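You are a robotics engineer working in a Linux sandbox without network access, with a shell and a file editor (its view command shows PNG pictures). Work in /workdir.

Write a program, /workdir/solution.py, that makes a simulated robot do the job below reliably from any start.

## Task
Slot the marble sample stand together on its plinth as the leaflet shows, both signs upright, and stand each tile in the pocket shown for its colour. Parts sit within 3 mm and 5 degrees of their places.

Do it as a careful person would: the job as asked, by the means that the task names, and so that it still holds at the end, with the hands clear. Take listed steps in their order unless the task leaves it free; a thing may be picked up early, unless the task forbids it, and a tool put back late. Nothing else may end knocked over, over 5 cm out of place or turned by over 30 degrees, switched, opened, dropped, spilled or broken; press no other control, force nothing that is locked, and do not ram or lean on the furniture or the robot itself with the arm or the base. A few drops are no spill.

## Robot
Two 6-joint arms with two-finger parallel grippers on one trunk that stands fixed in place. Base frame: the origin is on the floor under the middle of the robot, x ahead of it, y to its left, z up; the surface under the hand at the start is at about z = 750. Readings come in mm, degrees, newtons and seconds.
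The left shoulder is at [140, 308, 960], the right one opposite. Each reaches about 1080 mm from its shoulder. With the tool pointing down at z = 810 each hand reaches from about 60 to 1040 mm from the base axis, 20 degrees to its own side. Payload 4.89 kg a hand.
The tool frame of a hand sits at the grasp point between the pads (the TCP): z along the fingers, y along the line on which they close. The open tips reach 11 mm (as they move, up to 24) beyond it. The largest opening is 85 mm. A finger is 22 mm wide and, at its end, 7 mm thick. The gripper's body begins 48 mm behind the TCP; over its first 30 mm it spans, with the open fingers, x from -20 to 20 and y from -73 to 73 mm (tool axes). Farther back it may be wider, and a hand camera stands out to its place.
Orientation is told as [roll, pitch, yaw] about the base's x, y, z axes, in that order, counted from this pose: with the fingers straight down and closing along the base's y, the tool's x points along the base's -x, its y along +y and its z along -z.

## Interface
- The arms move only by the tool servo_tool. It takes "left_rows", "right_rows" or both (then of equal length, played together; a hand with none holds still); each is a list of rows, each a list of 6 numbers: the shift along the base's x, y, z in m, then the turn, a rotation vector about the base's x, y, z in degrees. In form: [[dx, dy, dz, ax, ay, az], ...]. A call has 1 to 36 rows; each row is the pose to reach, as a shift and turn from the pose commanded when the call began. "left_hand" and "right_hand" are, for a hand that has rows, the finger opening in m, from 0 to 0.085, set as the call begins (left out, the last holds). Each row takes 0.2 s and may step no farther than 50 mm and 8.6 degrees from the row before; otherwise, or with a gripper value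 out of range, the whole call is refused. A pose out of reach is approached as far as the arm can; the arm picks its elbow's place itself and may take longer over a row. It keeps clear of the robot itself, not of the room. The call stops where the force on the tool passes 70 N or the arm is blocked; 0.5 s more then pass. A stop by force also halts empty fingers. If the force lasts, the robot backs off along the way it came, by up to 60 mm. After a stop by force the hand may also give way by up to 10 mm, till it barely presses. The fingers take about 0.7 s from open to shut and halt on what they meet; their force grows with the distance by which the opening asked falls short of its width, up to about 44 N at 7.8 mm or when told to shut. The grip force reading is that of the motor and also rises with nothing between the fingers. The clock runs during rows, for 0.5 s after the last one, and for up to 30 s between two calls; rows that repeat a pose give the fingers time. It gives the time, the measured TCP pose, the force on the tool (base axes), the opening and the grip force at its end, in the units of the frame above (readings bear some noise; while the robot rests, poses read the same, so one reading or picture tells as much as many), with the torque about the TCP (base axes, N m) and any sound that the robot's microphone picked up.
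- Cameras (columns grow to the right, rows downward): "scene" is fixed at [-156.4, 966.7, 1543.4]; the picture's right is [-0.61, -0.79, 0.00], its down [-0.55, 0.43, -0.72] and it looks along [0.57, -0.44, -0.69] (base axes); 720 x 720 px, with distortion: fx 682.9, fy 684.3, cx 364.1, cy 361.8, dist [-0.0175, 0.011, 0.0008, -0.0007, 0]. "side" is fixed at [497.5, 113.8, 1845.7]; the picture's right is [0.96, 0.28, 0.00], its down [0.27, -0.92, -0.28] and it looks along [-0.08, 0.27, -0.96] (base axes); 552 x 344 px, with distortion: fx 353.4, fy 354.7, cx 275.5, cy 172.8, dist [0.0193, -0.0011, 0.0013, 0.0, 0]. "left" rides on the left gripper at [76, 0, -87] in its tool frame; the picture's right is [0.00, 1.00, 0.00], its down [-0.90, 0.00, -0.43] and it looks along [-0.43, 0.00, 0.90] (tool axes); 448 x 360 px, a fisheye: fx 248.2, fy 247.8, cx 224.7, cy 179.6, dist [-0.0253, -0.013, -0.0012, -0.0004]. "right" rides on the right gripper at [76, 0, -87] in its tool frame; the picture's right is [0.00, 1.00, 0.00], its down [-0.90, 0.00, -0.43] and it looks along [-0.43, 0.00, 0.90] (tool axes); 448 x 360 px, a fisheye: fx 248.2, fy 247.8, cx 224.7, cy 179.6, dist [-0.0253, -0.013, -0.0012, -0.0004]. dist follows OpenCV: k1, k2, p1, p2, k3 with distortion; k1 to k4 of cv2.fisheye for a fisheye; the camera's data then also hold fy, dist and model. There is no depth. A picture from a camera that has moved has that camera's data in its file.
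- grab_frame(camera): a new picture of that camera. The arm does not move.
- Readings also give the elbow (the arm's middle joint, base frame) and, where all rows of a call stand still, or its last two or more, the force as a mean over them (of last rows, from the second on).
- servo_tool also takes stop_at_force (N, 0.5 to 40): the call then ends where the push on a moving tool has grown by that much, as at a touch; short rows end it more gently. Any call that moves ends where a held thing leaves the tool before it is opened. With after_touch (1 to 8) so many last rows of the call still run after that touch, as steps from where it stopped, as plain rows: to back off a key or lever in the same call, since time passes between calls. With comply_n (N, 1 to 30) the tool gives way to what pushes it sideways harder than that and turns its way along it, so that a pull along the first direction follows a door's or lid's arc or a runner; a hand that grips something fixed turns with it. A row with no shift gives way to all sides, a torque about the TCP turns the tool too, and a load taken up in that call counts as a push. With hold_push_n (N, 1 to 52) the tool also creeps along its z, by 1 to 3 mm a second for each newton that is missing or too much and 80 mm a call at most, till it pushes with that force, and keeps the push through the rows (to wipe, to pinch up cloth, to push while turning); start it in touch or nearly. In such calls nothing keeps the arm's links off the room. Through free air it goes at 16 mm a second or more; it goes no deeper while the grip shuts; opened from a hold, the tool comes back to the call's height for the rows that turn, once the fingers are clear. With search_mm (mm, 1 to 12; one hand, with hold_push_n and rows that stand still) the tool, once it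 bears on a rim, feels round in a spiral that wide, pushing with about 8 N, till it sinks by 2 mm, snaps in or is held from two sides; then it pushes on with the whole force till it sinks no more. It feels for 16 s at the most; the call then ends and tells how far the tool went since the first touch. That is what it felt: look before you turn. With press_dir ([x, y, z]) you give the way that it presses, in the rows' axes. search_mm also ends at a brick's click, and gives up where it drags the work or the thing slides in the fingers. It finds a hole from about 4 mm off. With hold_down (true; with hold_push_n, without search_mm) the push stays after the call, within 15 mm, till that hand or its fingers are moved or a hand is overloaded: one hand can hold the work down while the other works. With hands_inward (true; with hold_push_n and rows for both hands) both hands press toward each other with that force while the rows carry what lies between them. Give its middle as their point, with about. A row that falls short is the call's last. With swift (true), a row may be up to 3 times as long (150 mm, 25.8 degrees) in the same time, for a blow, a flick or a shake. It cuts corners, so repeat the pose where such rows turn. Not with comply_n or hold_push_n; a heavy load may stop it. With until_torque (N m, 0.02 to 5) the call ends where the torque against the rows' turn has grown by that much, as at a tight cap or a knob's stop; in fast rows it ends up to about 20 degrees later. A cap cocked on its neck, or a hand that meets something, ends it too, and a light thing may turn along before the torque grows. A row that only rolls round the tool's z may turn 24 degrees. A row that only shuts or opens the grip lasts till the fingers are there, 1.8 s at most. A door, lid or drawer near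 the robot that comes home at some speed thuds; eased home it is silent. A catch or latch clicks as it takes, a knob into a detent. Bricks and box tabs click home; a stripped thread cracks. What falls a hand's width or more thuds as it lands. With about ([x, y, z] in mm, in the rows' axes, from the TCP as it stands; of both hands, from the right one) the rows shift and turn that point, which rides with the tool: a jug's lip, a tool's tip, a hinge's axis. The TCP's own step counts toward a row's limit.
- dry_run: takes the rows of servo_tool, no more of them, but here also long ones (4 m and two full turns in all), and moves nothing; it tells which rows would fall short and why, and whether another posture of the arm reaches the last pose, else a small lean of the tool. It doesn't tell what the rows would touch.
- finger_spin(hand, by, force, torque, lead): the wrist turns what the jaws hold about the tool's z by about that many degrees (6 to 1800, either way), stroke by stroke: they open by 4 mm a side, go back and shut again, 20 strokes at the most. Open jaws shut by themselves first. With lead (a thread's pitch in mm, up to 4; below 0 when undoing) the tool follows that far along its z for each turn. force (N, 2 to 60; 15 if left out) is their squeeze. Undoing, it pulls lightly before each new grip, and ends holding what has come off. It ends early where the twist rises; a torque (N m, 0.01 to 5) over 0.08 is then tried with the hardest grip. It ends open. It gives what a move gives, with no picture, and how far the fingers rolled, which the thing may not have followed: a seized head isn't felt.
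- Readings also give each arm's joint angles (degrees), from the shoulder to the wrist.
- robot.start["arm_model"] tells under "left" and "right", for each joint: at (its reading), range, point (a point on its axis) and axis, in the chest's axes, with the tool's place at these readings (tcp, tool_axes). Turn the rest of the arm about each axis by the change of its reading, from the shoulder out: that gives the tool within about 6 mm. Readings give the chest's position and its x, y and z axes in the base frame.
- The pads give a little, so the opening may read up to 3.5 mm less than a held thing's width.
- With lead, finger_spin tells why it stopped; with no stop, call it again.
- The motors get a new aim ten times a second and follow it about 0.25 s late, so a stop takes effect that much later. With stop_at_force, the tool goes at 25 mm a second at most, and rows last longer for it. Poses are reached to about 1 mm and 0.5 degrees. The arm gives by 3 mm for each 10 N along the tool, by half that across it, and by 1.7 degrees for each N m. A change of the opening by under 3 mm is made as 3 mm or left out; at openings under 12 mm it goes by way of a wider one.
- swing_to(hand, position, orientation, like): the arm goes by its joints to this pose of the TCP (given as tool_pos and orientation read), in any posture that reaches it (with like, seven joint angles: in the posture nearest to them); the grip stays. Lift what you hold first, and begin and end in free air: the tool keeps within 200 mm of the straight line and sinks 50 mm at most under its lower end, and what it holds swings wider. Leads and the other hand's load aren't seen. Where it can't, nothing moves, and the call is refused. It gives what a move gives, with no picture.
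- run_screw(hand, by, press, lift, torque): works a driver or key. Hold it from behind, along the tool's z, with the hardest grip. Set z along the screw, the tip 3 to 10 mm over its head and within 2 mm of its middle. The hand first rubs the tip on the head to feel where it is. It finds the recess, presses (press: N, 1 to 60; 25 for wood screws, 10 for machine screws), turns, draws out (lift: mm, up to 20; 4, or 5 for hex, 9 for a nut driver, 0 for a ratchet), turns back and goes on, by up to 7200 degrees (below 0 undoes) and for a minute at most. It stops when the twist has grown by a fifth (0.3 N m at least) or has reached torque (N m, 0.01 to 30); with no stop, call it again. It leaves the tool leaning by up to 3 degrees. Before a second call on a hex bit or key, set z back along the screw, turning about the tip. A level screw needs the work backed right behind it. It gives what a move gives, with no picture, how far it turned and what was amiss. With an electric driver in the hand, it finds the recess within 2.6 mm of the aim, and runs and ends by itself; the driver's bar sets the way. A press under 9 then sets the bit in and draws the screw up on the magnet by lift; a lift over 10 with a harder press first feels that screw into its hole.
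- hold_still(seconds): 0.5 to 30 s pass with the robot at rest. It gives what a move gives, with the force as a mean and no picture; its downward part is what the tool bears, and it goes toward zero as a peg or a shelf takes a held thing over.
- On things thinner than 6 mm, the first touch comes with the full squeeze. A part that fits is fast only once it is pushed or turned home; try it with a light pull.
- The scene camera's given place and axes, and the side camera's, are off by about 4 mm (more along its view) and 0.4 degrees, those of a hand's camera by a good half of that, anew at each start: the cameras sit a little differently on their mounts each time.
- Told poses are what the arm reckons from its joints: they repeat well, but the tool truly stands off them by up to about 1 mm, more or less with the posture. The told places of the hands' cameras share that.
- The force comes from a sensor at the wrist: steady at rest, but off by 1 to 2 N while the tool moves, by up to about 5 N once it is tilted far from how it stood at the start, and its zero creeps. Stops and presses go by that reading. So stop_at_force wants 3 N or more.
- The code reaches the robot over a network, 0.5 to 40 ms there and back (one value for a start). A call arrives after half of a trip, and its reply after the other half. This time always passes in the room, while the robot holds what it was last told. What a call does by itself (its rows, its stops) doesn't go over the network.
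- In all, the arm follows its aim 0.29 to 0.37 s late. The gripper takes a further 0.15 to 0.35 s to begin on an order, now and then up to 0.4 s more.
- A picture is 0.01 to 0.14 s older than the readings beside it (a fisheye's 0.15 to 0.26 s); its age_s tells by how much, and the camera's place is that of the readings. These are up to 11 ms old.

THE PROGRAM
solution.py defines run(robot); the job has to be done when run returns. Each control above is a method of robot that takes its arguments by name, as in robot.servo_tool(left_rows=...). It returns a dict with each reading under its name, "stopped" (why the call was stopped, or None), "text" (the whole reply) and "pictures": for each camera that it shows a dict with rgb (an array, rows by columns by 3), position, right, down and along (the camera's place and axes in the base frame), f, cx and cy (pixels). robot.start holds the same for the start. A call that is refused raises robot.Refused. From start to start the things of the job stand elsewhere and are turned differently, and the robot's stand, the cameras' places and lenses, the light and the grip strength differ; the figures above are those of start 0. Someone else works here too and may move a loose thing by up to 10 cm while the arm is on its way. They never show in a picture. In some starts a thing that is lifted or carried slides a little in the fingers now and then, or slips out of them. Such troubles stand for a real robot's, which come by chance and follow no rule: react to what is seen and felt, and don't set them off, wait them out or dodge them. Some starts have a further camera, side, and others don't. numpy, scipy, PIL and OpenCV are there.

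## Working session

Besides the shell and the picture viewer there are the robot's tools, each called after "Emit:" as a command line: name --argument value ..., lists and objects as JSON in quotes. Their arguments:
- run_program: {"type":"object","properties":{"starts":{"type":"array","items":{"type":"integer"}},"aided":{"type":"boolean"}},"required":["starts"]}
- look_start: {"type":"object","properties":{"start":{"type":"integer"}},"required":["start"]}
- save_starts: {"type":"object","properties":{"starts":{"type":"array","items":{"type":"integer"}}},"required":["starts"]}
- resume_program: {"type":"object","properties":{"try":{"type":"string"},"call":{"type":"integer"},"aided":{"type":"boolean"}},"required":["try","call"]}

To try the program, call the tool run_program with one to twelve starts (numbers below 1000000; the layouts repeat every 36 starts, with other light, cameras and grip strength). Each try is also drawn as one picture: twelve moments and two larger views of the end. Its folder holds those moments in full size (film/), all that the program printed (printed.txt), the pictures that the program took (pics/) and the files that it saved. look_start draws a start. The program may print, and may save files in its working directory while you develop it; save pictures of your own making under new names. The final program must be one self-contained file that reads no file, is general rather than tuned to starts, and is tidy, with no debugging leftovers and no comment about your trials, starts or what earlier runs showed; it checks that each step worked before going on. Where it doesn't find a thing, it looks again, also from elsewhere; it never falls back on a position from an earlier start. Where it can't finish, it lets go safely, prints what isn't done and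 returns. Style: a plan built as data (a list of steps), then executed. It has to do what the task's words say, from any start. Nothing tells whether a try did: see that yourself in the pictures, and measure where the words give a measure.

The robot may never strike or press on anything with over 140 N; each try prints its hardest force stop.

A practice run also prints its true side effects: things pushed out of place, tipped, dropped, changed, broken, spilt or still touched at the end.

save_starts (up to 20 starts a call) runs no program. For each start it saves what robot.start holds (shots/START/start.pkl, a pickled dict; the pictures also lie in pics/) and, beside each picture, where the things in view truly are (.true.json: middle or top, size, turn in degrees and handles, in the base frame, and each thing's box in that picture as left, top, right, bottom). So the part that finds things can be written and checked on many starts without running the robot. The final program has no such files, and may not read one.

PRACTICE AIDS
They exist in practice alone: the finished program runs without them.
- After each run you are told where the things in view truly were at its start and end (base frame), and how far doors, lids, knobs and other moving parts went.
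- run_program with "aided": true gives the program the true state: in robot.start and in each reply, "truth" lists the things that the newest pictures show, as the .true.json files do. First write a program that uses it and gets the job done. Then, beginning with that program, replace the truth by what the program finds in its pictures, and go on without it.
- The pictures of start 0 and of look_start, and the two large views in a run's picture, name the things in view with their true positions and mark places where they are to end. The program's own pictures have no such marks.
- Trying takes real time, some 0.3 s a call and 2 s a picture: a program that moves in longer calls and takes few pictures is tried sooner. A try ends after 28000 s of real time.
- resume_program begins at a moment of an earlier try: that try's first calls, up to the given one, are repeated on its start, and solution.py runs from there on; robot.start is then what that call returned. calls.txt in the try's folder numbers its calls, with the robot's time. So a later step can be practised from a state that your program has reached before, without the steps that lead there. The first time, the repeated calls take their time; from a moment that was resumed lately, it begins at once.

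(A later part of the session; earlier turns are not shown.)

```bash
cd /workdir && cat src/h_plan.py src/i_work.py src/j_run.py
```

```text
# ---------------------------------------------------------------- the plan


@dataclass(eq=False)
class Step:
    """One part to fit. Its place is told from the plinth; rims are the heights above it at which it can catch.

    It bears on the parts of earlier steps (or on the plinth, for None) at the two points given with them.
    """
    label: str
    kind: Kind
    place: np.ndarray
    rims: tuple
    bearings: tuple
    drops: tuple = (0,)
    part: Thing = None

    @property
    def points(self):
        return np.array([point for _, point in self.bearings])


def make_plan(colours):
    """The steps in the leaflet's order; colours holds the tiles' names in rows from the front."""
    foot = PLINTH_TOP - SIDE_SLOT
    plate = Step('the brass plate', PLATE, frame((0, PLATE_Y, PLINTH_TOP - PLATE_SLOT)), (PLATE_SLOT,),
                 ((None, -40 * X), (None, 40 * X)))
    sides = [Step(f'the {name} side', SIDE, frame((x, SIDE_Y, foot)), (SIDE_SLOT,), ((None, -60 * Y), (None, 60 * Y)))
             for name, x in (('left', -SIDE_X), ('right', SIDE_X))]
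    on_sides = ((sides[0], -SIDE_X * X), (sides[1], SIDE_X * X))
    rails = [Step(f'the {name} rail', RAIL, frame((0, SIDE_Y + y, foot + z - NOTCH)), (2 * NOTCH, NOTCH), on_sides)
             for name, (y, z) in zip(('front', 'middle', 'back'), SEATS)]
    header = Step('the header sign', HEADER, frame((0, SIDE_Y + FORK[0], foot + FORK[1] - NOTCH)),
                  (SIDE.shape.size[2] - FORK[1] + NOTCH, NOTCH), on_sides)
    tiles = [Step(f'the {row[k]} tile', TILES[row[k]], rail.place @ frame((POCKETS_X[k], 0, RAIL.shape.size[2] - POCKET)),
                  (POCKET,), ((rail, -25 * X), (rail, 25 * X)), drops=(0, 4, 8))
             for rail, row in zip(rails[::-1], colours[::-1]) for k in (0, 2, 1)]
    return [plate, *sides, *rails, header, *tiles]
# ---------------------------------------------------------------- doing the steps

ABOVE, CAUGHT, SKIM = 3.0, 1.2, 2.0
HOPS = (0, 0.8, -0.8, 1.7, -1.7)
TRIES, FACE_ON = 24, 40.0


class Fitter:
    """Carries out the steps of a plan, and checks each before the next."""

    def __init__(self, world, scout):
        self.world, self.scout = world, scout

    def goal(self, step):
        """The step's place, shifted and turned with the parts that it bears on."""
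        points = step.points
        shifts = np.array([apply(inverse(step.place) @ (other.part.local @ inverse(other.place) if other else np.eye(4))
                                 @ step.place, point) - point for other, point in step.bearings])
        return nudged(self.world.plinth.pose @ step.place, points, shifts * (1, 1, 0))

    def choose(self, step):
        """The part to move next and its transfer: the one that is easiest to take to the step's place, or one in its way."""
        world, goal = self.world, self.goal(step)
        self.scout.find_missing()
        held = [part for part in map(world.held, world.arms) if part]
        covering = [part for part in world.loose if clearance(blocks(step.kind.shape.boxes, goal), part.solids, 80 * Z) < 3]
        wanted = covering or [part for part in world.loose if part.kind is step.kind]
        ready = len(held + covering) <= 1 and all(part.kind is step.kind for part in held + covering)

        def best(parts, fitting, askew=False):
            """Parts that have been lost come first, as they may lie where they will be in the way."""
            keep_off = [goal[:3, 3], *(other.centre for other in wanted)]
            options = [(Planner(world, part, (), askew).plan(goal, step.drops) if fitting else
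                        Planner(world, part, keep_off, askew).aside(), part) for part in parts]
            return min((option for option in options if option[0]), default=None,
                       key=lambda option: (option[1].last_seen is None, option[0].cost))

        groups = (group for part in ([] if held else wanted) for pose in (part.pose, goal)[:1 + ready]
                  for group in Planner(world, part).in_the_way(pose)[:3])
        option = best(held or wanted, ready) or next(filter(None, (best(group, False) for group in groups)), None)
        option = option or best(held or wanted, ready, askew=True)
        if option is None:
            for part in wanted:
                part.forget()
            raise Stuck(f'no way is found to take {step.label}')
        transfer, part = option
        if transfer.final:
            symmetry = inverse(goal) @ transfer.target
            part.local = part.local @ inverse(symmetry)
            transfer.hold, transfer.target = symmetry @ transfer.hold, goal
        return part, transfer

    def roomy_opening(self, arm, part, tool, width):
        """The opening that leaves most room between the part and its neighbours, for the way down or up."""
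        fixed = self.world.obstacles(arm, part, parked=True)
        openings = [opening_for(width, spare) for spare in (4.5, 7, 10, 14, 19, 24)]
        rooms = np.minimum.accumulate([room_down(arm, tool, gripper(opening), part.heights.max(), fixed) for opening in openings])
        if rooms[0] < -1:
            raise Changed(f'there is no room for the hand at the {part.name}')
        return max(zip(np.minimum(rooms + 1, (np.array(openings) - width) / 2).round(1), openings))[1]

    def clear_of(self, part, tool, opening):
        """The tool's pose raised till the fingers are just over the part."""
        return shifted(tool, stand_off(tool, gripper(opening), part.heights.max()))

    def seize(self, part, transfer, rows, opening):
        """Takes the open hand along the rows, feeling for obstacles, and shuts it on the part; goes back if that fails.

        Fingers that have only a low edge to take are set lightly on the surface first.
        """
        arm, start = transfer.arm, transfer.arm.aim
        try:
            arm.go(rows, opening, rest=1, stop_at_force=7)
            if part.parent is None and lowest(moved(gripper(transfer.width), arm.pose)) < part.heights.min() + 1.5:
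                arm.go([shifted(arm.aim, -SKIM * Z)], rest=1)
            miss = inverse(arm.pose) @ part.pose @ transfer.hold
            arm.go([], max(transfer.width - 10, 0))
            if not -4.5 < arm.opening - transfer.width < 2:
                raise Trouble(f'the fingers did not close on the {part.name}')
        except Trouble:
            arm.missed.append(rows[-1])
            arm.play([], opening)
            arm.play(line(arm.aim, start, 15))
            raise
        part.put(arm.pose @ frame(miss[:3, 3] * (1, 0, 1), turn(turn_of(miss) * Y)) @ inverse(transfer.hold), arm)
        arm.holding = arm.opening

    def pick(self, part, transfer):
        """Looks at the part twice on the way down, grips it and eases it up."""
        world, arm, views = self.world, transfer.arm, []
        for high in (True, False, None):
            grasp = part.pose @ transfer.hold
            opening = self.roomy_opening(arm, part, grasp, transfer.width)
            over = self.clear_of(part, grasp, opening)
            if high is not None:
                world.travel(arm, over, opening, stay_above=high)
                views.append(world.look(arm))
                self.scout.confirm(part, views)
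        try:
            self.seize(part, transfer, line(arm.aim, over) + line(over, grasp, 5), opening)
        except Trouble:
            part.forget()
            raise
        arm.go([shifted(arm.aim, height * Z) for height in (2, 5, 9, 14)])
        self.draw_out(part)

    def draw_out(self, part):
        """If the held part is under a part of the stand, takes it aside to where it can rise."""
        world, arm = self.world, part.parent
        if any(clearance(part.solids, other.solids, 200 * Z) < 2 for other in world.fitted):
            shifts = np.array([shift for radius in range(5, 90, 5) for shift in ring(np.zeros(3), radius, 16)])
            hand, fixed = np.vstack([gripper(round(arm.holding)), blocks(part.kind.shape.boxes, part.local)]), world.obstacles(arm)
            here, there = (arm.solids(shifted(arm.aim, share * shifts), hand) for share in (0, 1))
            free = (clearance(here, fixed, shifts) > min(clearance(here[0], fixed), 1) - 0.5) & (clearance(there, fixed, 200 * Z) > 4)
            if free.any():
                arm.go(line(arm.aim, shifted(arm.aim, shifts[free.argmax()]), 5))

    def hand_over(self, part, transfer):
        """Holds the part out, lets the other hand take it, and draws back."""
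        world, giver, taker = self.world, part.parent, transfer.onward.arm
        world.travel(giver, transfer.target @ inverse(part.local))
        self.scout.follow_held(world.look(giver), part)
        grasp, opening = part.pose @ transfer.onward.hold, opening_for(transfer.onward.width, HAND_OVER_SPARE)
        world.travel(taker, grasp @ frame(-BACK_OFF * Z), opening, alone=False)
        self.seize(part, transfer.onward, line(taker.aim, grasp, 5), opening)
        part.doubt = LAST_RESORT
        giver.go([], opening_for(giver.holding, 10))
        giver.go(line(giver.aim, giver.aim @ frame(-BACK_OFF * Z), 15))

    def bring(self, part, goal, height, to_stand):
        """Takes the held part to a height over its goal, looking twice; goal gives the pose as it is known by then."""
        arm = part.parent
        for high in (True, False):
            planned = goal() @ inverse(part.local)
            self.world.travel(arm, shifted(planned, (height + 2) * Z), stay_above=high)
            view = self.world.look(arm)
            self.scout.follow_held(view, part)
            if to_stand:
                self.scout.follow_stand(view)
            if max(gap(goal() @ inverse(part.local), planned)) > 4:
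                raise Changed(f'the {part.name} has slid, or its place has moved')

    def resisted(self, arm, unloaded, points):
        """How far the arm gives at these points under the push that it feels."""
        force, moment = arm.force - unloaded[0], arm.moment - unloaded[1]
        return (0.3 * force[2] + np.cross(np.radians(1.7 * moment), points - arm.pose[:3, 3])[:, 2]).max()

    def insert(self, step, part, drop):
        """Lowers the held part past each rim; where it catches, it is rocked about, then set on a little aside.

        Gives the height at which it is stuck, or None if it has gone in.
        """
        arm, goal, points = part.parent, self.goal(step), step.points
        shifts, unloaded = np.tile((step.rims[0] + ABOVE) * Z, (2, 1)), (arm.force, arm.moment)

        def tool(shifts):
            return nudged(goal, points, shifts) @ inverse(part.local)

        def pass_gate(rim, depth, ends):
            lowered = np.isin(range(2), ends)[:, None]
            circles = [radius * turn(45 * k * Z) @ X for radius in (1.6, 2.6) for k in range(8)]
            for hop in HOPS:
                over, under = (np.where(lowered, shifts * (1, 1, 0) + height * Z, shifts) + hop * X
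                               for height in (rim + ABOVE, max(rim - depth, drop)))
                start = over if hop else np.minimum(over, shifts)
                lift = [tool(over - hop * X), tool(over)] if hop else []
                for rows in (lift + [tool(start)] + line(tool(start), tool(under), 2),
                             [tool(under + lowered * circle) for circle in circles] + [tool(under)]):
                    arm.go(rows, rest=2)
                    if self.resisted(arm, unloaded, apply(goal, points[ends])) < CAUGHT:
                        shifts[:] = under
                        return True
            return False

        both = np.argsort(np.linalg.norm(apply(part.local, points), axis=1))
        groups = [both] if step.bearings[0][0] is step.bearings[1][0] else [both[:1], both[1:]]
        for rim in step.rims:
            if not all(pass_gate(rim, depth, ends) for depth, ends in [(3, ends) for ends in groups] + [(5.5, both)]):
                arm.go(line(arm.aim, tool(shifts * (1, 1, 0) + (rim + 1) * Z), 2), rest=2)
                return rim
        arm.go(line(arm.aim, tool(shifts * (1, 1, 0) + (drop or -0.5) * Z), 2), rest=2)
        return None

    def let_go(self, part, pose, parent=None):
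        arm = part.parent
        try:
            opening = self.roomy_opening(arm, part, arm.aim, arm.holding)
        except Changed:
            opening = opening_for(arm.holding)
        arm.go([], opening)
        part.put(pose, parent)
        arm.go(line(arm.aim, self.clear_of(part, arm.aim, opening), 10), rest=2)
        arm.settle()

    def set_down(self, part, target):
        """Puts the held part on the bare table."""
        arm = part.parent
        self.bring(part, lambda: target, 8, to_stand=False)
        arm.play(line(arm.aim, shifted(target, -3 * Z) @ inverse(part.local), 1), rest=2, stop_at_force=3)
        self.let_go(part, target)

    def put(self, step, part, drop):
        arm = part.parent
        self.bring(part, lambda: self.goal(step), step.rims[0] + ABOVE + 2, to_stand=True)
        stuck = self.insert(step, part, drop)
        self.scout.follow_held(self.world.look(arm), part)
        distance, angle = gap(part.pose, shifted(self.goal(step), (stuck or drop) * Z))
        if stuck == step.rims[0] or distance > 5 or angle > 5:
            arm.go(line(arm.aim, shifted(arm.aim, (step.rims[0] + 12 - (stuck or drop)) * Z), 3))
            part.doubt += 10
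            raise Trouble(f'{step.label} does not go in')
        step.part = part
        self.let_go(part, self.goal(step), self.world.plinth)

    def recover(self):
        """After trouble, finds out whether the hands still hold their parts."""
        for arm in self.world.arms:
            part = self.world.held(arm)
            if part:
                arm.play([], rest=2)
                if arm.opening < arm.holding - 2:
                    part.forget()

    def advance(self, step):
        """Makes the next transfer that the step needs; tells whether the step is done and checked."""
        view = None
        if step.part not in self.world.fitted:
            part, transfer = self.choose(step)
            if part.parent is None:
                self.pick(part, transfer)
            if transfer.onward:
                self.hand_over(part, transfer)
                transfer = transfer.onward
                if transfer.target is None:
                    return False
            if not transfer.final:
                self.set_down(part, transfer.target)
                if not self.scout.look_closely(part):
                    part.forget()
                return False
            self.put(step, part, transfer.drop)
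            if transfer.width > FACE_ON:
                view = self.world.look(transfer.arm)
        if not self.scout.seated(step, view):
            raise Trouble('it does not sit in its place')
        return True

    def fit(self, step):
        """Works at a step till it is done; being stuck uses up the tries faster."""
        for arm in self.world.arms:
            arm.missed.clear()
        tries = TRIES
        while tries > 0:
            tries -= 1
            try:
                if self.advance(step):
                    return
            except Trouble as trouble:
                print(f'{step.label}: {trouble}')
                tries -= 5 * isinstance(trouble, Stuck)
                self.recover()
        step.part = None
        raise Trouble(f'{step.label} could not be fitted')

    def review(self, plan):
        """Looks over the finished stand, and gives the steps to check or do again; parts that bear others are left."""
        world, scout = self.world, self.scout
        back = world.plinth.pose[:3, 1]
        views = [world.inspect(world.plinth.centre + 60 * Z, 300, sight=unit(turn(angle * Z) @ back * 0.6 - Z))
                 for angle in (-50, 50)]
        views = [view for view in views if view]
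        scout.fit_stand(views, world.plinth.pose)
        bearing = {other for step in plan for other, _ in step.bearings}
        return [step for step in plan if not scout.check_seat(step, views) and step not in bearing]

    def withdraw(self):
        """Sets down what is still held and takes the hands away."""
        world = self.world
        for arm in world.arms:
            part = world.held(arm)
            for spot in Planner(world, part).bare_spots() if part else []:
                try:
                    self.set_down(part, shifted(part.pose, spot - (*part.centre[:2], part.heights.min())))
                    break
                except Trouble:
                    self.recover()
                    if not world.held(arm):
                        break
        for arm in sorted(world.arms, key=lambda arm: gap(arm.aim, arm.home)[0]):
            try:
                world.park(arm)
            except Trouble as trouble:
                print(trouble)
def run(robot):
    world = World(robot)
    scout = Scout(world)
    fitter, plan = Fitter(world, scout), []
    try:
        scout.survey()
        plan = make_plan(scout.read_leaflet())
        for step in plan:
            fitter.fit(step)
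        for step in fitter.review(plan):
            fitter.fit(step)
    except Trouble as trouble:
        print(trouble)
    fitter.withdraw()
    undone = [step.label for step in plan if step.part not in world.fitted]
    print('Not done: ' + (', '.join(undone) or 'the whole stand') if undone or not plan else 'The stand is complete.')
```

```bash
cd /workdir && cat src/f_scout.py; cat /tmp/p0.txt
```

```text
# ---------------------------------------------------------------- finding things

LOOSE = np.array([3, 3, 2, 3, 3, 3])
LEVEL = np.array([3, 3, 0.3, 0.05, 0.05, 3])
MOUNTED = np.array([2.5, 2.5, 2.5, 0.25, 0.25, 0.25])
AS_SEEN = np.array([1.5, 1.5, 0.8, 0.15, 0.15, 0.5])
AS_SETTLED = np.array([1, 1, 0.1, 0.05, 0.05, 0.5])
AS_EXPECTED = np.array([0.3, 0.3, 0.1, 0.05, 0.05, 0.2])
GRIPPED = np.array([0.6, 0.3, 0.6, 0.4, 0.5, 0.4])
SEATED = np.array([0.35, 0.35, 0.02, 0.02, 0.02, 0.15])
CONVINCING, PLAUSIBLE, DOUBTFUL = 0.55, 0.45, 0.35
TOO_CLOSE = 90.0
SURFACES = (0, TRAY_TOP - TRAY_SLOT, TRAY_TOP, PLINTH_TOP)
ANY_HEIGHT = 10 * SURFACES + tuple(range(0, 130, 3))


def grid(step, count):
    return [(x, y, 0) for x, y in itertools.product(step * np.arange(-count, count + 1), repeat=2)]


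def ring(middle, radius, count):
    return [middle + radius * turn(360 * k / count * Z) @ X for k in range(count)]


def searches(kind, fallen):
    """The attitudes, heights and leans in which to look for a kind of thing; a rail may have toppled off its tray."""
    if fallen:
        return [(kind.rests, SURFACES, 0), (kind.rests, ANY_HEIGHT, 50)]
    if kind is RAIL:
        return [(kind.rests[:2], kind.levels, 0), (kind.rests[:2], kind.levels, 20)]
    return [(kind.rests[:1], kind.levels, 0)]


class Scout:
    """Finds things in pictures and keeps the world up to date."""

    def __init__(self, world):
        self.world, self.vouched = world, None

    def freedom(self, thing):
        return LOOSE if thing.kind.holds or thing.kind is LEAFLET else LEVEL

    def surroundings(self, thing):
        return [thing] + [other for other in self.world.things if other is not thing and other.near(thing, 150)]

    def judge(self, thing, views, freedom):
        """Fits a guess to the pictures and tells how well they bear it out, from 0 to 1."""
        near = self.surroundings(thing)
        support, length = refine(views, near, {thing: freedom}, (3, 2, 1.5, 1.5))[thing]
        colours, areas = surface(thing, views, near)
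        thing.shown = np.median(colours, axis=0)
        if thing.kind.holds and thing.parent is None:
            thing.local = self.world.unsunk(thing)
        return support * length / (length + 30) * np.average(likeness(colours, thing.kind.colour), weights=areas) ** 0.4

    def settle(self, part, views):
        """Fits a loose part to the pictures, resting flat unless they speak against that."""
        def fit(pose, freedom, bonus):
            part.local = pose
            merit = self.judge(part, views, freedom)
            return merit + bonus, merit, part.local, freedom

        fits = [(part.pose, LOOSE, 0)] + [(flat, LEVEL, 0.12) for flat in self.world.resting(part)]
        _, merit, pose, freedom = max((fit(*start) for start in fits), key=lambda result: result[0])
        along = np.eye(3)[part.kind.shape.size[:2].argmax()]
        fits = [fit(pose @ frame(shift * along), freedom, -0.02) for shift in (-15, -10, -5, 5, 10, 15)
                if part.kind.shape is not TILE_SHAPE]
        _, merit, part.local, _ = max([(merit, merit, pose, freedom)] + fits, key=lambda result: result[0])

    def sightings(self, kind, views, around, radius, fallen):
        """Guesses at things of a kind that are not known yet, each with its merit; fallen ones may lie in any way."""
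        world, found = self.world, []
        taken = [thing for thing in world.things if thing.kind.colour == kind.colour]
        wide = [(rests, np.add(heights, world.table), lean, (around, radius)) for rests, heights, lean in searches(kind, fallen)]
        narrow = [([max(kind.attitudes, key=lambda rest: rest[2, :3] @ was.pose[2, :3])],
                   was.heights.min() + np.arange(-14, 25, 2), 12, (was.centre, 40))
                  for part in world.parts if part.kind is kind and not part.known for was in [part.last_seen] if was]
        for rests, heights, lean, where in wide + narrow:
            scored = [pair for rest in rests for pair in Finder(kind, rest, views, heights, world.random, taken, lean).search(*where)]
            guesses = [Thing('guess', kind, pose) for score, pose in sorted(scored, key=lambda pair: -pair[0]) if score > 0.15]
            guesses = [guess for guess in guesses if not world.overlaps(guess, world.things, 8)]
            found += [(self.judge(guess, views, self.freedom(guess)), guess) for guess in guesses[:4 * min(len(rests), 2)]]
        return [(merit, guess) for merit, guess in found
                if not world.overlaps(guess, world.things, 6) and (not fallen or world.bears(guess))]

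    def find(self, wanted, regions, fallen=False):
        """Looks for the wanted things that are not known; each region is pictures, a spot and a radius round it."""
        kinds = dict.fromkeys(thing.kind for thing in wanted if not thing.known)
        seen = [sighting for kind in kinds for region in regions for sighting in self.sightings(kind, *region, fallen)]
        known = {thing: copy.copy(thing) for thing in wanted if thing.known}
        taken = list(known.values())
        for merit, guess in sorted(seen, key=lambda sighting: -sighting[0]):
            places, filled = (sum(thing.kind.shape is guess.kind.shape for thing in group) for group in (wanted, taken))
            needed = PLAUSIBLE if guess.kind in (LEAFLET, *TRAYS) else CONVINCING
            if merit > needed and filled < places and not self.world.overlaps(guess, taken, 6 if fallen else 2.5):
                taken.append(guess)
        if len(taken) > len(known):
            costs = [[colour_gap(guess.shown, thing.kind.colour) ** 2 - (known.get(thing) is guess)
                      if guess.kind.shape is thing.kind.shape else 1e6 for thing in wanted] for guess in taken]
            for thing in wanted:
                thing.local = None
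            for i, j in zip(*linear_sum_assignment(costs)):
                wanted[j].local, wanted[j].shown = taken[i].pose, taken[i].shown
            return self.find(wanted, regions, fallen)
        return all(thing.known for thing in wanted)

    def forget_absent(self, things, views):
        """Forgets those of the things that ought to show plainly in the pictures and don't, and gives them."""
        things = [thing for thing in things if all(np.linalg.norm(view.eye - thing.centre) > TOO_CLOSE for view in views)]
        fits = refine(views, self.world.things, {thing: AS_EXPECTED for thing in things}, (1.5, 1.5)) if things else {}
        absent = [thing for thing in things if fits[thing][0] < 0.2 and fits[thing][1] > 150]
        for thing in absent:
            thing.forget()
        return absent

    def views_of(self, spot, heading, distance=320, slant=0.3, arms=None):
        """Two pictures of a spot, from opposite sides."""
        aside = slant * turn(heading * Z) @ X
        views = [self.world.inspect(spot, distance, arms, sight=unit(sign * aside - Z)) for sign in (-1, 1)]
        return [view for view in views if view]

    def look_closely(self, part, heading=0.0):
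        """Fits a loose part to two more pictures, of its faces if it stands; tells whether they bear it out."""
        x, y, z = part.pose[:3, part.kind.shape.size.argmin()]
        close = self.views_of(part.centre, heading if abs(z) > 0.7 else np.degrees(np.arctan2(y, x)), 240, 0.5)
        part.pictures = part.pictures + close
        self.settle(part, part.pictures)
        return self.judge(part, close, AS_SEEN) > PLAUSIBLE

    def seek(self, around):
        """Looks for lost parts at a spot, then round it, then all over the work; a closer look must bear out each find."""
        world = self.world
        around = np.array([*around[:2], world.table + 20])
        beside = np.array(ring(around, 170, 6))
        spots = [around, around, *beside[world.inland(beside) > -60],
                 *(thing.centre for thing in (*world.trays, world.plinth) if thing.known)]
        heading = world.random.uniform(0, 180)
        for k, spot in enumerate(spots):
            views = self.views_of(spot, heading + 90 * k)
            self.forget_absent(world.loose + [tray for tray in world.trays if tray.known], views)
            lost = [part for part in world.unfitted if not part.known]
            self.find(world.trays, [(views, spot, 250)])
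            self.find(world.unfitted, [(views, spot, 250)], fallen=True)
            for part in (part for part in lost if part.known):
                part.pictures = views
                if not self.look_closely(part, heading + 90 * k + 90):
                    part.local = None
                    continue
                for other in world.loose:
                    if other not in lost and other.near(part, 20) and self.judge(other, part.pictures, AS_EXPECTED) < PLAUSIBLE:
                        other.forget()
                if part.kind in (PLATE, HEADER):
                    self.read_sign(part)
            if world.surveyed:
                return

    def read_sign(self, sign):
        """Settles which edge of a sign is its top: the outline hardly tells, but the lettering is in the upper half."""
        world, (length, thickness, height) = self.world, sign.kind.shape.size
        side = np.sign(sign.pose[:3, 1] @ (world.nearest(sign.centre).base + 1000 * Z - sign.centre))
        view = world.inspect(sign.centre, 190, sight=unit(-side * sign.pose[:3, 1] - 0.7 * Z)) or sign.pictures[-1]
        self.judge(sign, [view], AS_SEEN)
        rows = height * np.array([0.25, 0.3, 0.35, 0.65, 0.7, 0.75])[:, None]
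        spots = np.stack(np.broadcast_arrays(length * np.linspace(-0.35, 0.35, 50), side * thickness / 2, rows), axis=-1)
        lower, upper = np.abs(np.diff(view.colours(view.project(apply(sign.pose, spots))).mean(axis=2))).reshape(2, -1).mean(axis=1)
        if lower > upper * (1 + 0.3 * sign.pose[2, 2]):
            sign.local = sign.local @ frame(height * Z, turn(180 * Y))

    def best_fit(self, kind, view, poses, shifts):
        """The pose that suits one picture best, of those reached from some poses with some shifts in their own axes."""
        guesses = [Thing('guess', kind, pose @ frame(shift)) for pose in poses for shift in shifts]

        def support(guess):
            return refine([view], [guess], {guess: LOOSE}, (3, 2, 1.5, 1.5))[guess][0]

        return max(guesses, key=support).pose

    def adjust(self, views):
        """Fits the cameras' mounts and all that is known to the pictures at once."""
        freedom = {thing: self.freedom(thing) for thing in self.world.things}
        self.world.plinth.local[2, 3] = self.world.table
        refine(views, list(freedom), freedom | {view.camera: MOUNTED / 3 for view in views}, (3, 2, 1.5, 1.5))

    def calibrate(self, arm, views):
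        """Finds how the hand's camera sits and what colour cast it has, from its pictures of the plinth."""
        plinth, corners = self.world.plinth, PLINTH.shape.corners
        seen = [inverse(view.pose) @ self.best_fit(PLINTH, view, [plinth.pose], grid(4, 2)) for view in views]
        doubts = np.concatenate([MOUNTED, LEVEL / (10 if self.world.working else 1)])

        def changed(change):
            return [frame(pose[:3, 3] + part[:3], turn(part[3:]) @ pose[:3, :3])
                    for pose, part in zip((CAMERA_MOUNT, plinth.pose), (change * doubts).reshape(2, 6))]

        def errors(change):
            mount, pose = changed(change)
            misses = [apply(view.tool @ mount @ local, corners) - apply(pose, corners) for view, local in zip(views, seen)]
            return np.concatenate([np.ravel(misses * np.array([1, 1, 0.4])), change])

        arm.camera.local, plinth.local = changed(least_squares(errors, np.zeros(12)).x)
        gain = PLINTH.colour / np.median(surface(plinth, views, [plinth])[0], axis=0).clip(1)
        arm.balance, arm.calibrated = np.clip(gain / gain.mean(), 0.8, 1.25), True
        for view in views:
            view.rgb *= np.float32(arm.balance)

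    def overview(self, arm, spot, rolls=(-60, 70), distance=430):
        views = [self.world.inspect(spot, distance, [arm], roll=roll) for roll in rolls]
        return [view for view in views if view]

    def find_plinth(self):
        """Finds the plinth, first where the fixed cameras show it; gives the pictures that the hand took of it."""
        world, pictures = self.world, self.world.robot.start['pictures']
        middle = np.array([600, 0, world.table])
        scored = [pair for name in ('scene', 'side') if name in pictures for pair in
                  Finder(PLINTH, PLINTH.rests[0], [View(pictures[name])], [world.table], world.random).search(middle, 900)[:1]]
        for spot in [pose[:3, 3] for score, pose in scored if score > 0.25] + [middle + y * Y for y in (0, 350, -350)]:
            arm = world.nearest(spot)
            views = self.overview(arm, spot)
            if any(self.find([world.plinth], [([view], spot, 350)]) for view in views):
                self.calibrate(arm, views)
                world.plinth.local = None
                if self.find([world.plinth], [(views, spot, 350)]):
                    return views
        raise Trouble('the plinth is not to be seen')

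    def wooden_patches(self, views):
        """The middles of the two places round the plinth that look most like a tray."""
        steps = np.arange(-560.0, 561, 10)
        offsets = np.stack(np.broadcast_arrays(steps[:, None], steps, TRAY_TOP - PLINTH_TOP / 2), axis=-1)
        wood, seen = np.zeros((2, len(steps), len(steps)))
        for view in views:
            pixels = view.project(self.world.plinth.centre + offsets)
            wood += view.framed(pixels) * likeness(view.colours(pixels), TRAYS[0].colour)
            seen += view.framed(pixels)
        wood = cv2.GaussianBlur(wood / np.maximum(seen, 1), (0, 0), 7) * (np.linalg.norm(offsets, axis=-1) < 440)
        for _ in TRAYS:
            best = offsets[np.unravel_index(wood.argmax(), wood.shape)]
            wood[np.linalg.norm(offsets - best, axis=-1) < 330] = 0
            yield self.world.plinth.centre + best

    def survey(self):
        """Finds the plinth, the leaflet, the trays and the parts."""
        world = self.world
        world.face_ahead()
        views = self.find_plinth()
        world.keep_to_work()
        centre, regions = world.plinth.centre, []
        for spot in [None, *ring(centre, 130, 4)]:
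            views += [] if spot is None else self.overview(world.nearest(centre), spot, [0])
            if self.find([world.leaflet], [(views, centre, 480)]):
                break
        else:
            raise Trouble('the leaflet is not to be seen')
        for spot in sorted(self.wooden_patches(views), key=lambda spot: not world.nearest(spot).calibrated):
            arm = world.nearest(spot)
            if not arm.calibrated:
                own = self.overview(arm, centre)
                self.calibrate(arm, own)
                views += own
            close = self.views_of(spot, 90 + np.degrees(np.arctan2(*(spot - centre)[1::-1])), arms=[arm])
            regions.append((views[:2] + close, spot, 280))
            views += close
        self.adjust(views)
        self.find(world.parts, regions)
        self.find(world.trays, [(pictures, spot, 120) for pictures, spot, _ in regions])
        for _, spot, _ in regions:
            if not world.surveyed:
                self.seek(spot)
        for arm in sorted(world.working, key=lambda arm: arm is world.nearest(centre)):
            views += self.overview(arm, centre, (75, -75), 215)
        self.adjust(views)
        for part in world.loose:
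            part.pictures = [view for view in views if view.framed(view.project(part.centre))]
            self.settle(part, part.pictures)

    def read_leaflet(self):
        """The colours of the tiles in the leaflet's view from above, in rows from the front."""
        world, leaflet, names = self.world, self.world.leaflet, list(TILES)
        cells = CHART_SCALE * np.array([[(x + along, y + SIDE_Y, 0) for along in (-12, -6, 0, 6, 12)]
                                        for y, _ in SEATS for x in POCKETS_X])
        for distance, aside in ((240, 0), (280, 0.3), (280, -0.3), (330, 0)):
            spot = leaflet.pose[:3, 3]
            view = world.inspect(spot, distance, sight=unit(aside * leaflet.pose[:3, 0] - leaflet.pose[:3, 2] - Z))
            if view is None:
                continue
            found = Finder(LEAFLET, LEAFLET.rests[0], [view], [world.table + LEAFLET_FOOT], world.random).search(leaflet.centre, 150)
            leaflet.put(self.best_fit(LEAFLET, view, [leaflet.pose] + [pose for _, pose in found[:2]], grid(6, 1)))
            colours = np.median(view.colours(view.project(apply(leaflet.pose, cells))), axis=1)
            gaps = np.array([[colour_gap(colour, TILES[name].colour) for name in names] for colour in colours])
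            cell, order = linear_sum_assignment(gaps ** 2)
            if np.count_nonzero(gaps.argmin(axis=1) == order) >= 8 and gaps[cell, order].max() < 6:
                return np.take(names, order).reshape(len(SEATS), -1).tolist()
        raise Trouble('the leaflet cannot be read')

    def find_missing(self):
        for part in self.world.unfitted:
            if not part.known and part.last_seen is not None:
                self.seek(part.last_seen.centre)

    def confirm(self, part, views):
        """Fits a loose part to new pictures too, and makes sure from the last one that neither it nor a neighbour has gone."""
        self.settle(part, part.pictures + views)
        self.judge(part, views, AS_SETTLED)
        gone = self.forget_absent([other for other in self.world.loose if other is not part and other.near(part, 30)], views[-1:])
        support, length = refine(views[-1:], self.surroundings(part), {part: AS_EXPECTED}, (2, 1.5, 1.5))[part]
        if support < DOUBTFUL and (length > 60 or len(views) == 1):
            part.forget()
            gone.append(part)
        if gone:
            raise Changed(f'the {gone[-1].name} is not where it was')

    def fit_stand(self, views, pose):
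        """Fits the plinth, from this pose on, and the parts on it to the pictures; tells how well they match."""
        world = self.world
        world.plinth.local = frame((*pose[:2, 3], world.table), turn(np.degrees(np.arctan2(*pose[1::-1, 0])) * Z))
        fits = refine(views, world.things, {world.plinth: AS_SEEN} | {part: SEATED for part in world.fitted})
        supports, lengths = np.transpose([fits[thing] for thing in (world.plinth, *world.fitted)])
        return supports @ lengths / (lengths.sum() + 30)

    def follow_stand(self, view):
        """Fits the stand to the picture; if it does not show there, it is looked for from above."""
        world, plinth = self.world, self.world.plinth
        before, layout = plinth.pose, [part.local for part in world.fitted]

        def merit(views, pose):
            for part, local in zip(world.fitted, layout):
                part.local = local
            return self.fit_stand(views, pose)

        if merit([view], before) > DOUBTFUL or self.vouched == len(layout):
            return
        views = self.views_of(plinth.centre, world.random.uniform(0, 180))
        found = Finder(PLINTH, PLINTH.rests[0], views, [world.table], world.random).search(plinth.centre, 200)
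        guesses = [before @ frame(shift) for shift in grid(6, 1)] + [pose @ turned for _, pose in found
                                                                     for turned in (np.eye(4), frame(rotation=turn(180 * Z)))]
        if merit(views, max(guesses, key=lambda pose: merit(views, pose))) < DOUBTFUL:
            plinth.local = before
        if max(gap(plinth.pose, before)) < 3:
            self.vouched = len(layout)
        raise Changed('the stand did not show where it was expected')

    def follow_held(self, view, part):
        """Fits the held part to the picture: as it was gripped, unless it shows clearly that it has slid or swung."""
        gripped, pads, near = part.local, frame((0, 0, tip_reach(part.parent.holding) - 10)), self.surroundings(part)
        down = -part.parent.pose[2, :3] * (1, 0, 1)
        ways = np.array([[*4 * down, 0, 0, 0], [*np.cross(pads[:3, 3], np.radians(2 * Y)), *2 * Y]])
        part.shown = np.median(surface(part, [view], near)[0], axis=0).clip(1)

        def fit(pose, freedom, radii):
            part.local = pose
            support, length = refine([view], near, {part: freedom}, radii)[part]
            distance, angle = gap(part.local @ inverse(gripped) @ pads, pads)
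            return support * length / (length + 30) - 0.006 * distance - 0.012 * angle, part.local

        slides = [shifted(pads, slide * down) @ frame(rotation=turn(angle * Y)) @ inverse(pads) @ gripped
                  for slide, angle in itertools.product((-5, 0, 5, 10, 15), (-10, -5, 0, 5, 10))]
        loose, slid = max((fit(pose, np.diag(GRIPPED ** 2) + ways.T @ ways, (7, 4, 2, 1.5, 1.5)) for pose in slides),
                          key=lambda pair: pair[0])
        firm, part.local = fit(gripped, GRIPPED, (3, 2, 1.5, 1.5))
        if loose > max(firm + 0.08, 0.4):
            part.local = slid
        return max(loose, firm)

    def check_seat(self, step, views):
        """Whether the step's part shows at its place rather than caught on a rim, in these pictures and any that raised doubt."""
        world, part, expected, fits = self.world, step.part, step.part.local, []
        part.pictures = part.pictures + views
        for rises in [(0, 0)] + [ends for rim in step.rims for ends in ((rim, rim), (0, rim), (rim, 0))]:
            part.local = nudged(expected, step.points, np.outer(rises, Z))
            merit = self.judge(part, part.pictures, LOOSE / 2)
            distance, angle = gap(*(pose @ frame(part.kind.shape.centre) for pose in (part.local, step.place)))
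            fits.append((merit, distance < 2.5 and angle < 4))
        merit, seated = max(fits, key=lambda fit: fit[0] + 0.02 * fit[1])
        part.local = expected
        if seated and merit > DOUBTFUL:
            part.pictures = []
            self.fit_stand(views, world.plinth.pose)
        return not part.pictures

    def seated(self, step, view=None):
        """Checks a part that has been let go, from other sides if need be; one that is not seated has to be found again."""
        world, part = self.world, step.part
        face = part.pose[:3, part.kind.shape.size.argmin()]
        face = face * np.sign(face @ (part.centre - world.nearest(part.centre).base))
        looks = (world.inspect(part.centre, 220, sight=unit(turn(angle * Z) @ face * 0.7 - Z)) for angle in (0, 180, 60))
        for view in filter(None, itertools.chain([view], looks)):
            self.follow_stand(view)
            if self.check_seat(step, [view]):
                return True
        part.forget()
        return False
```

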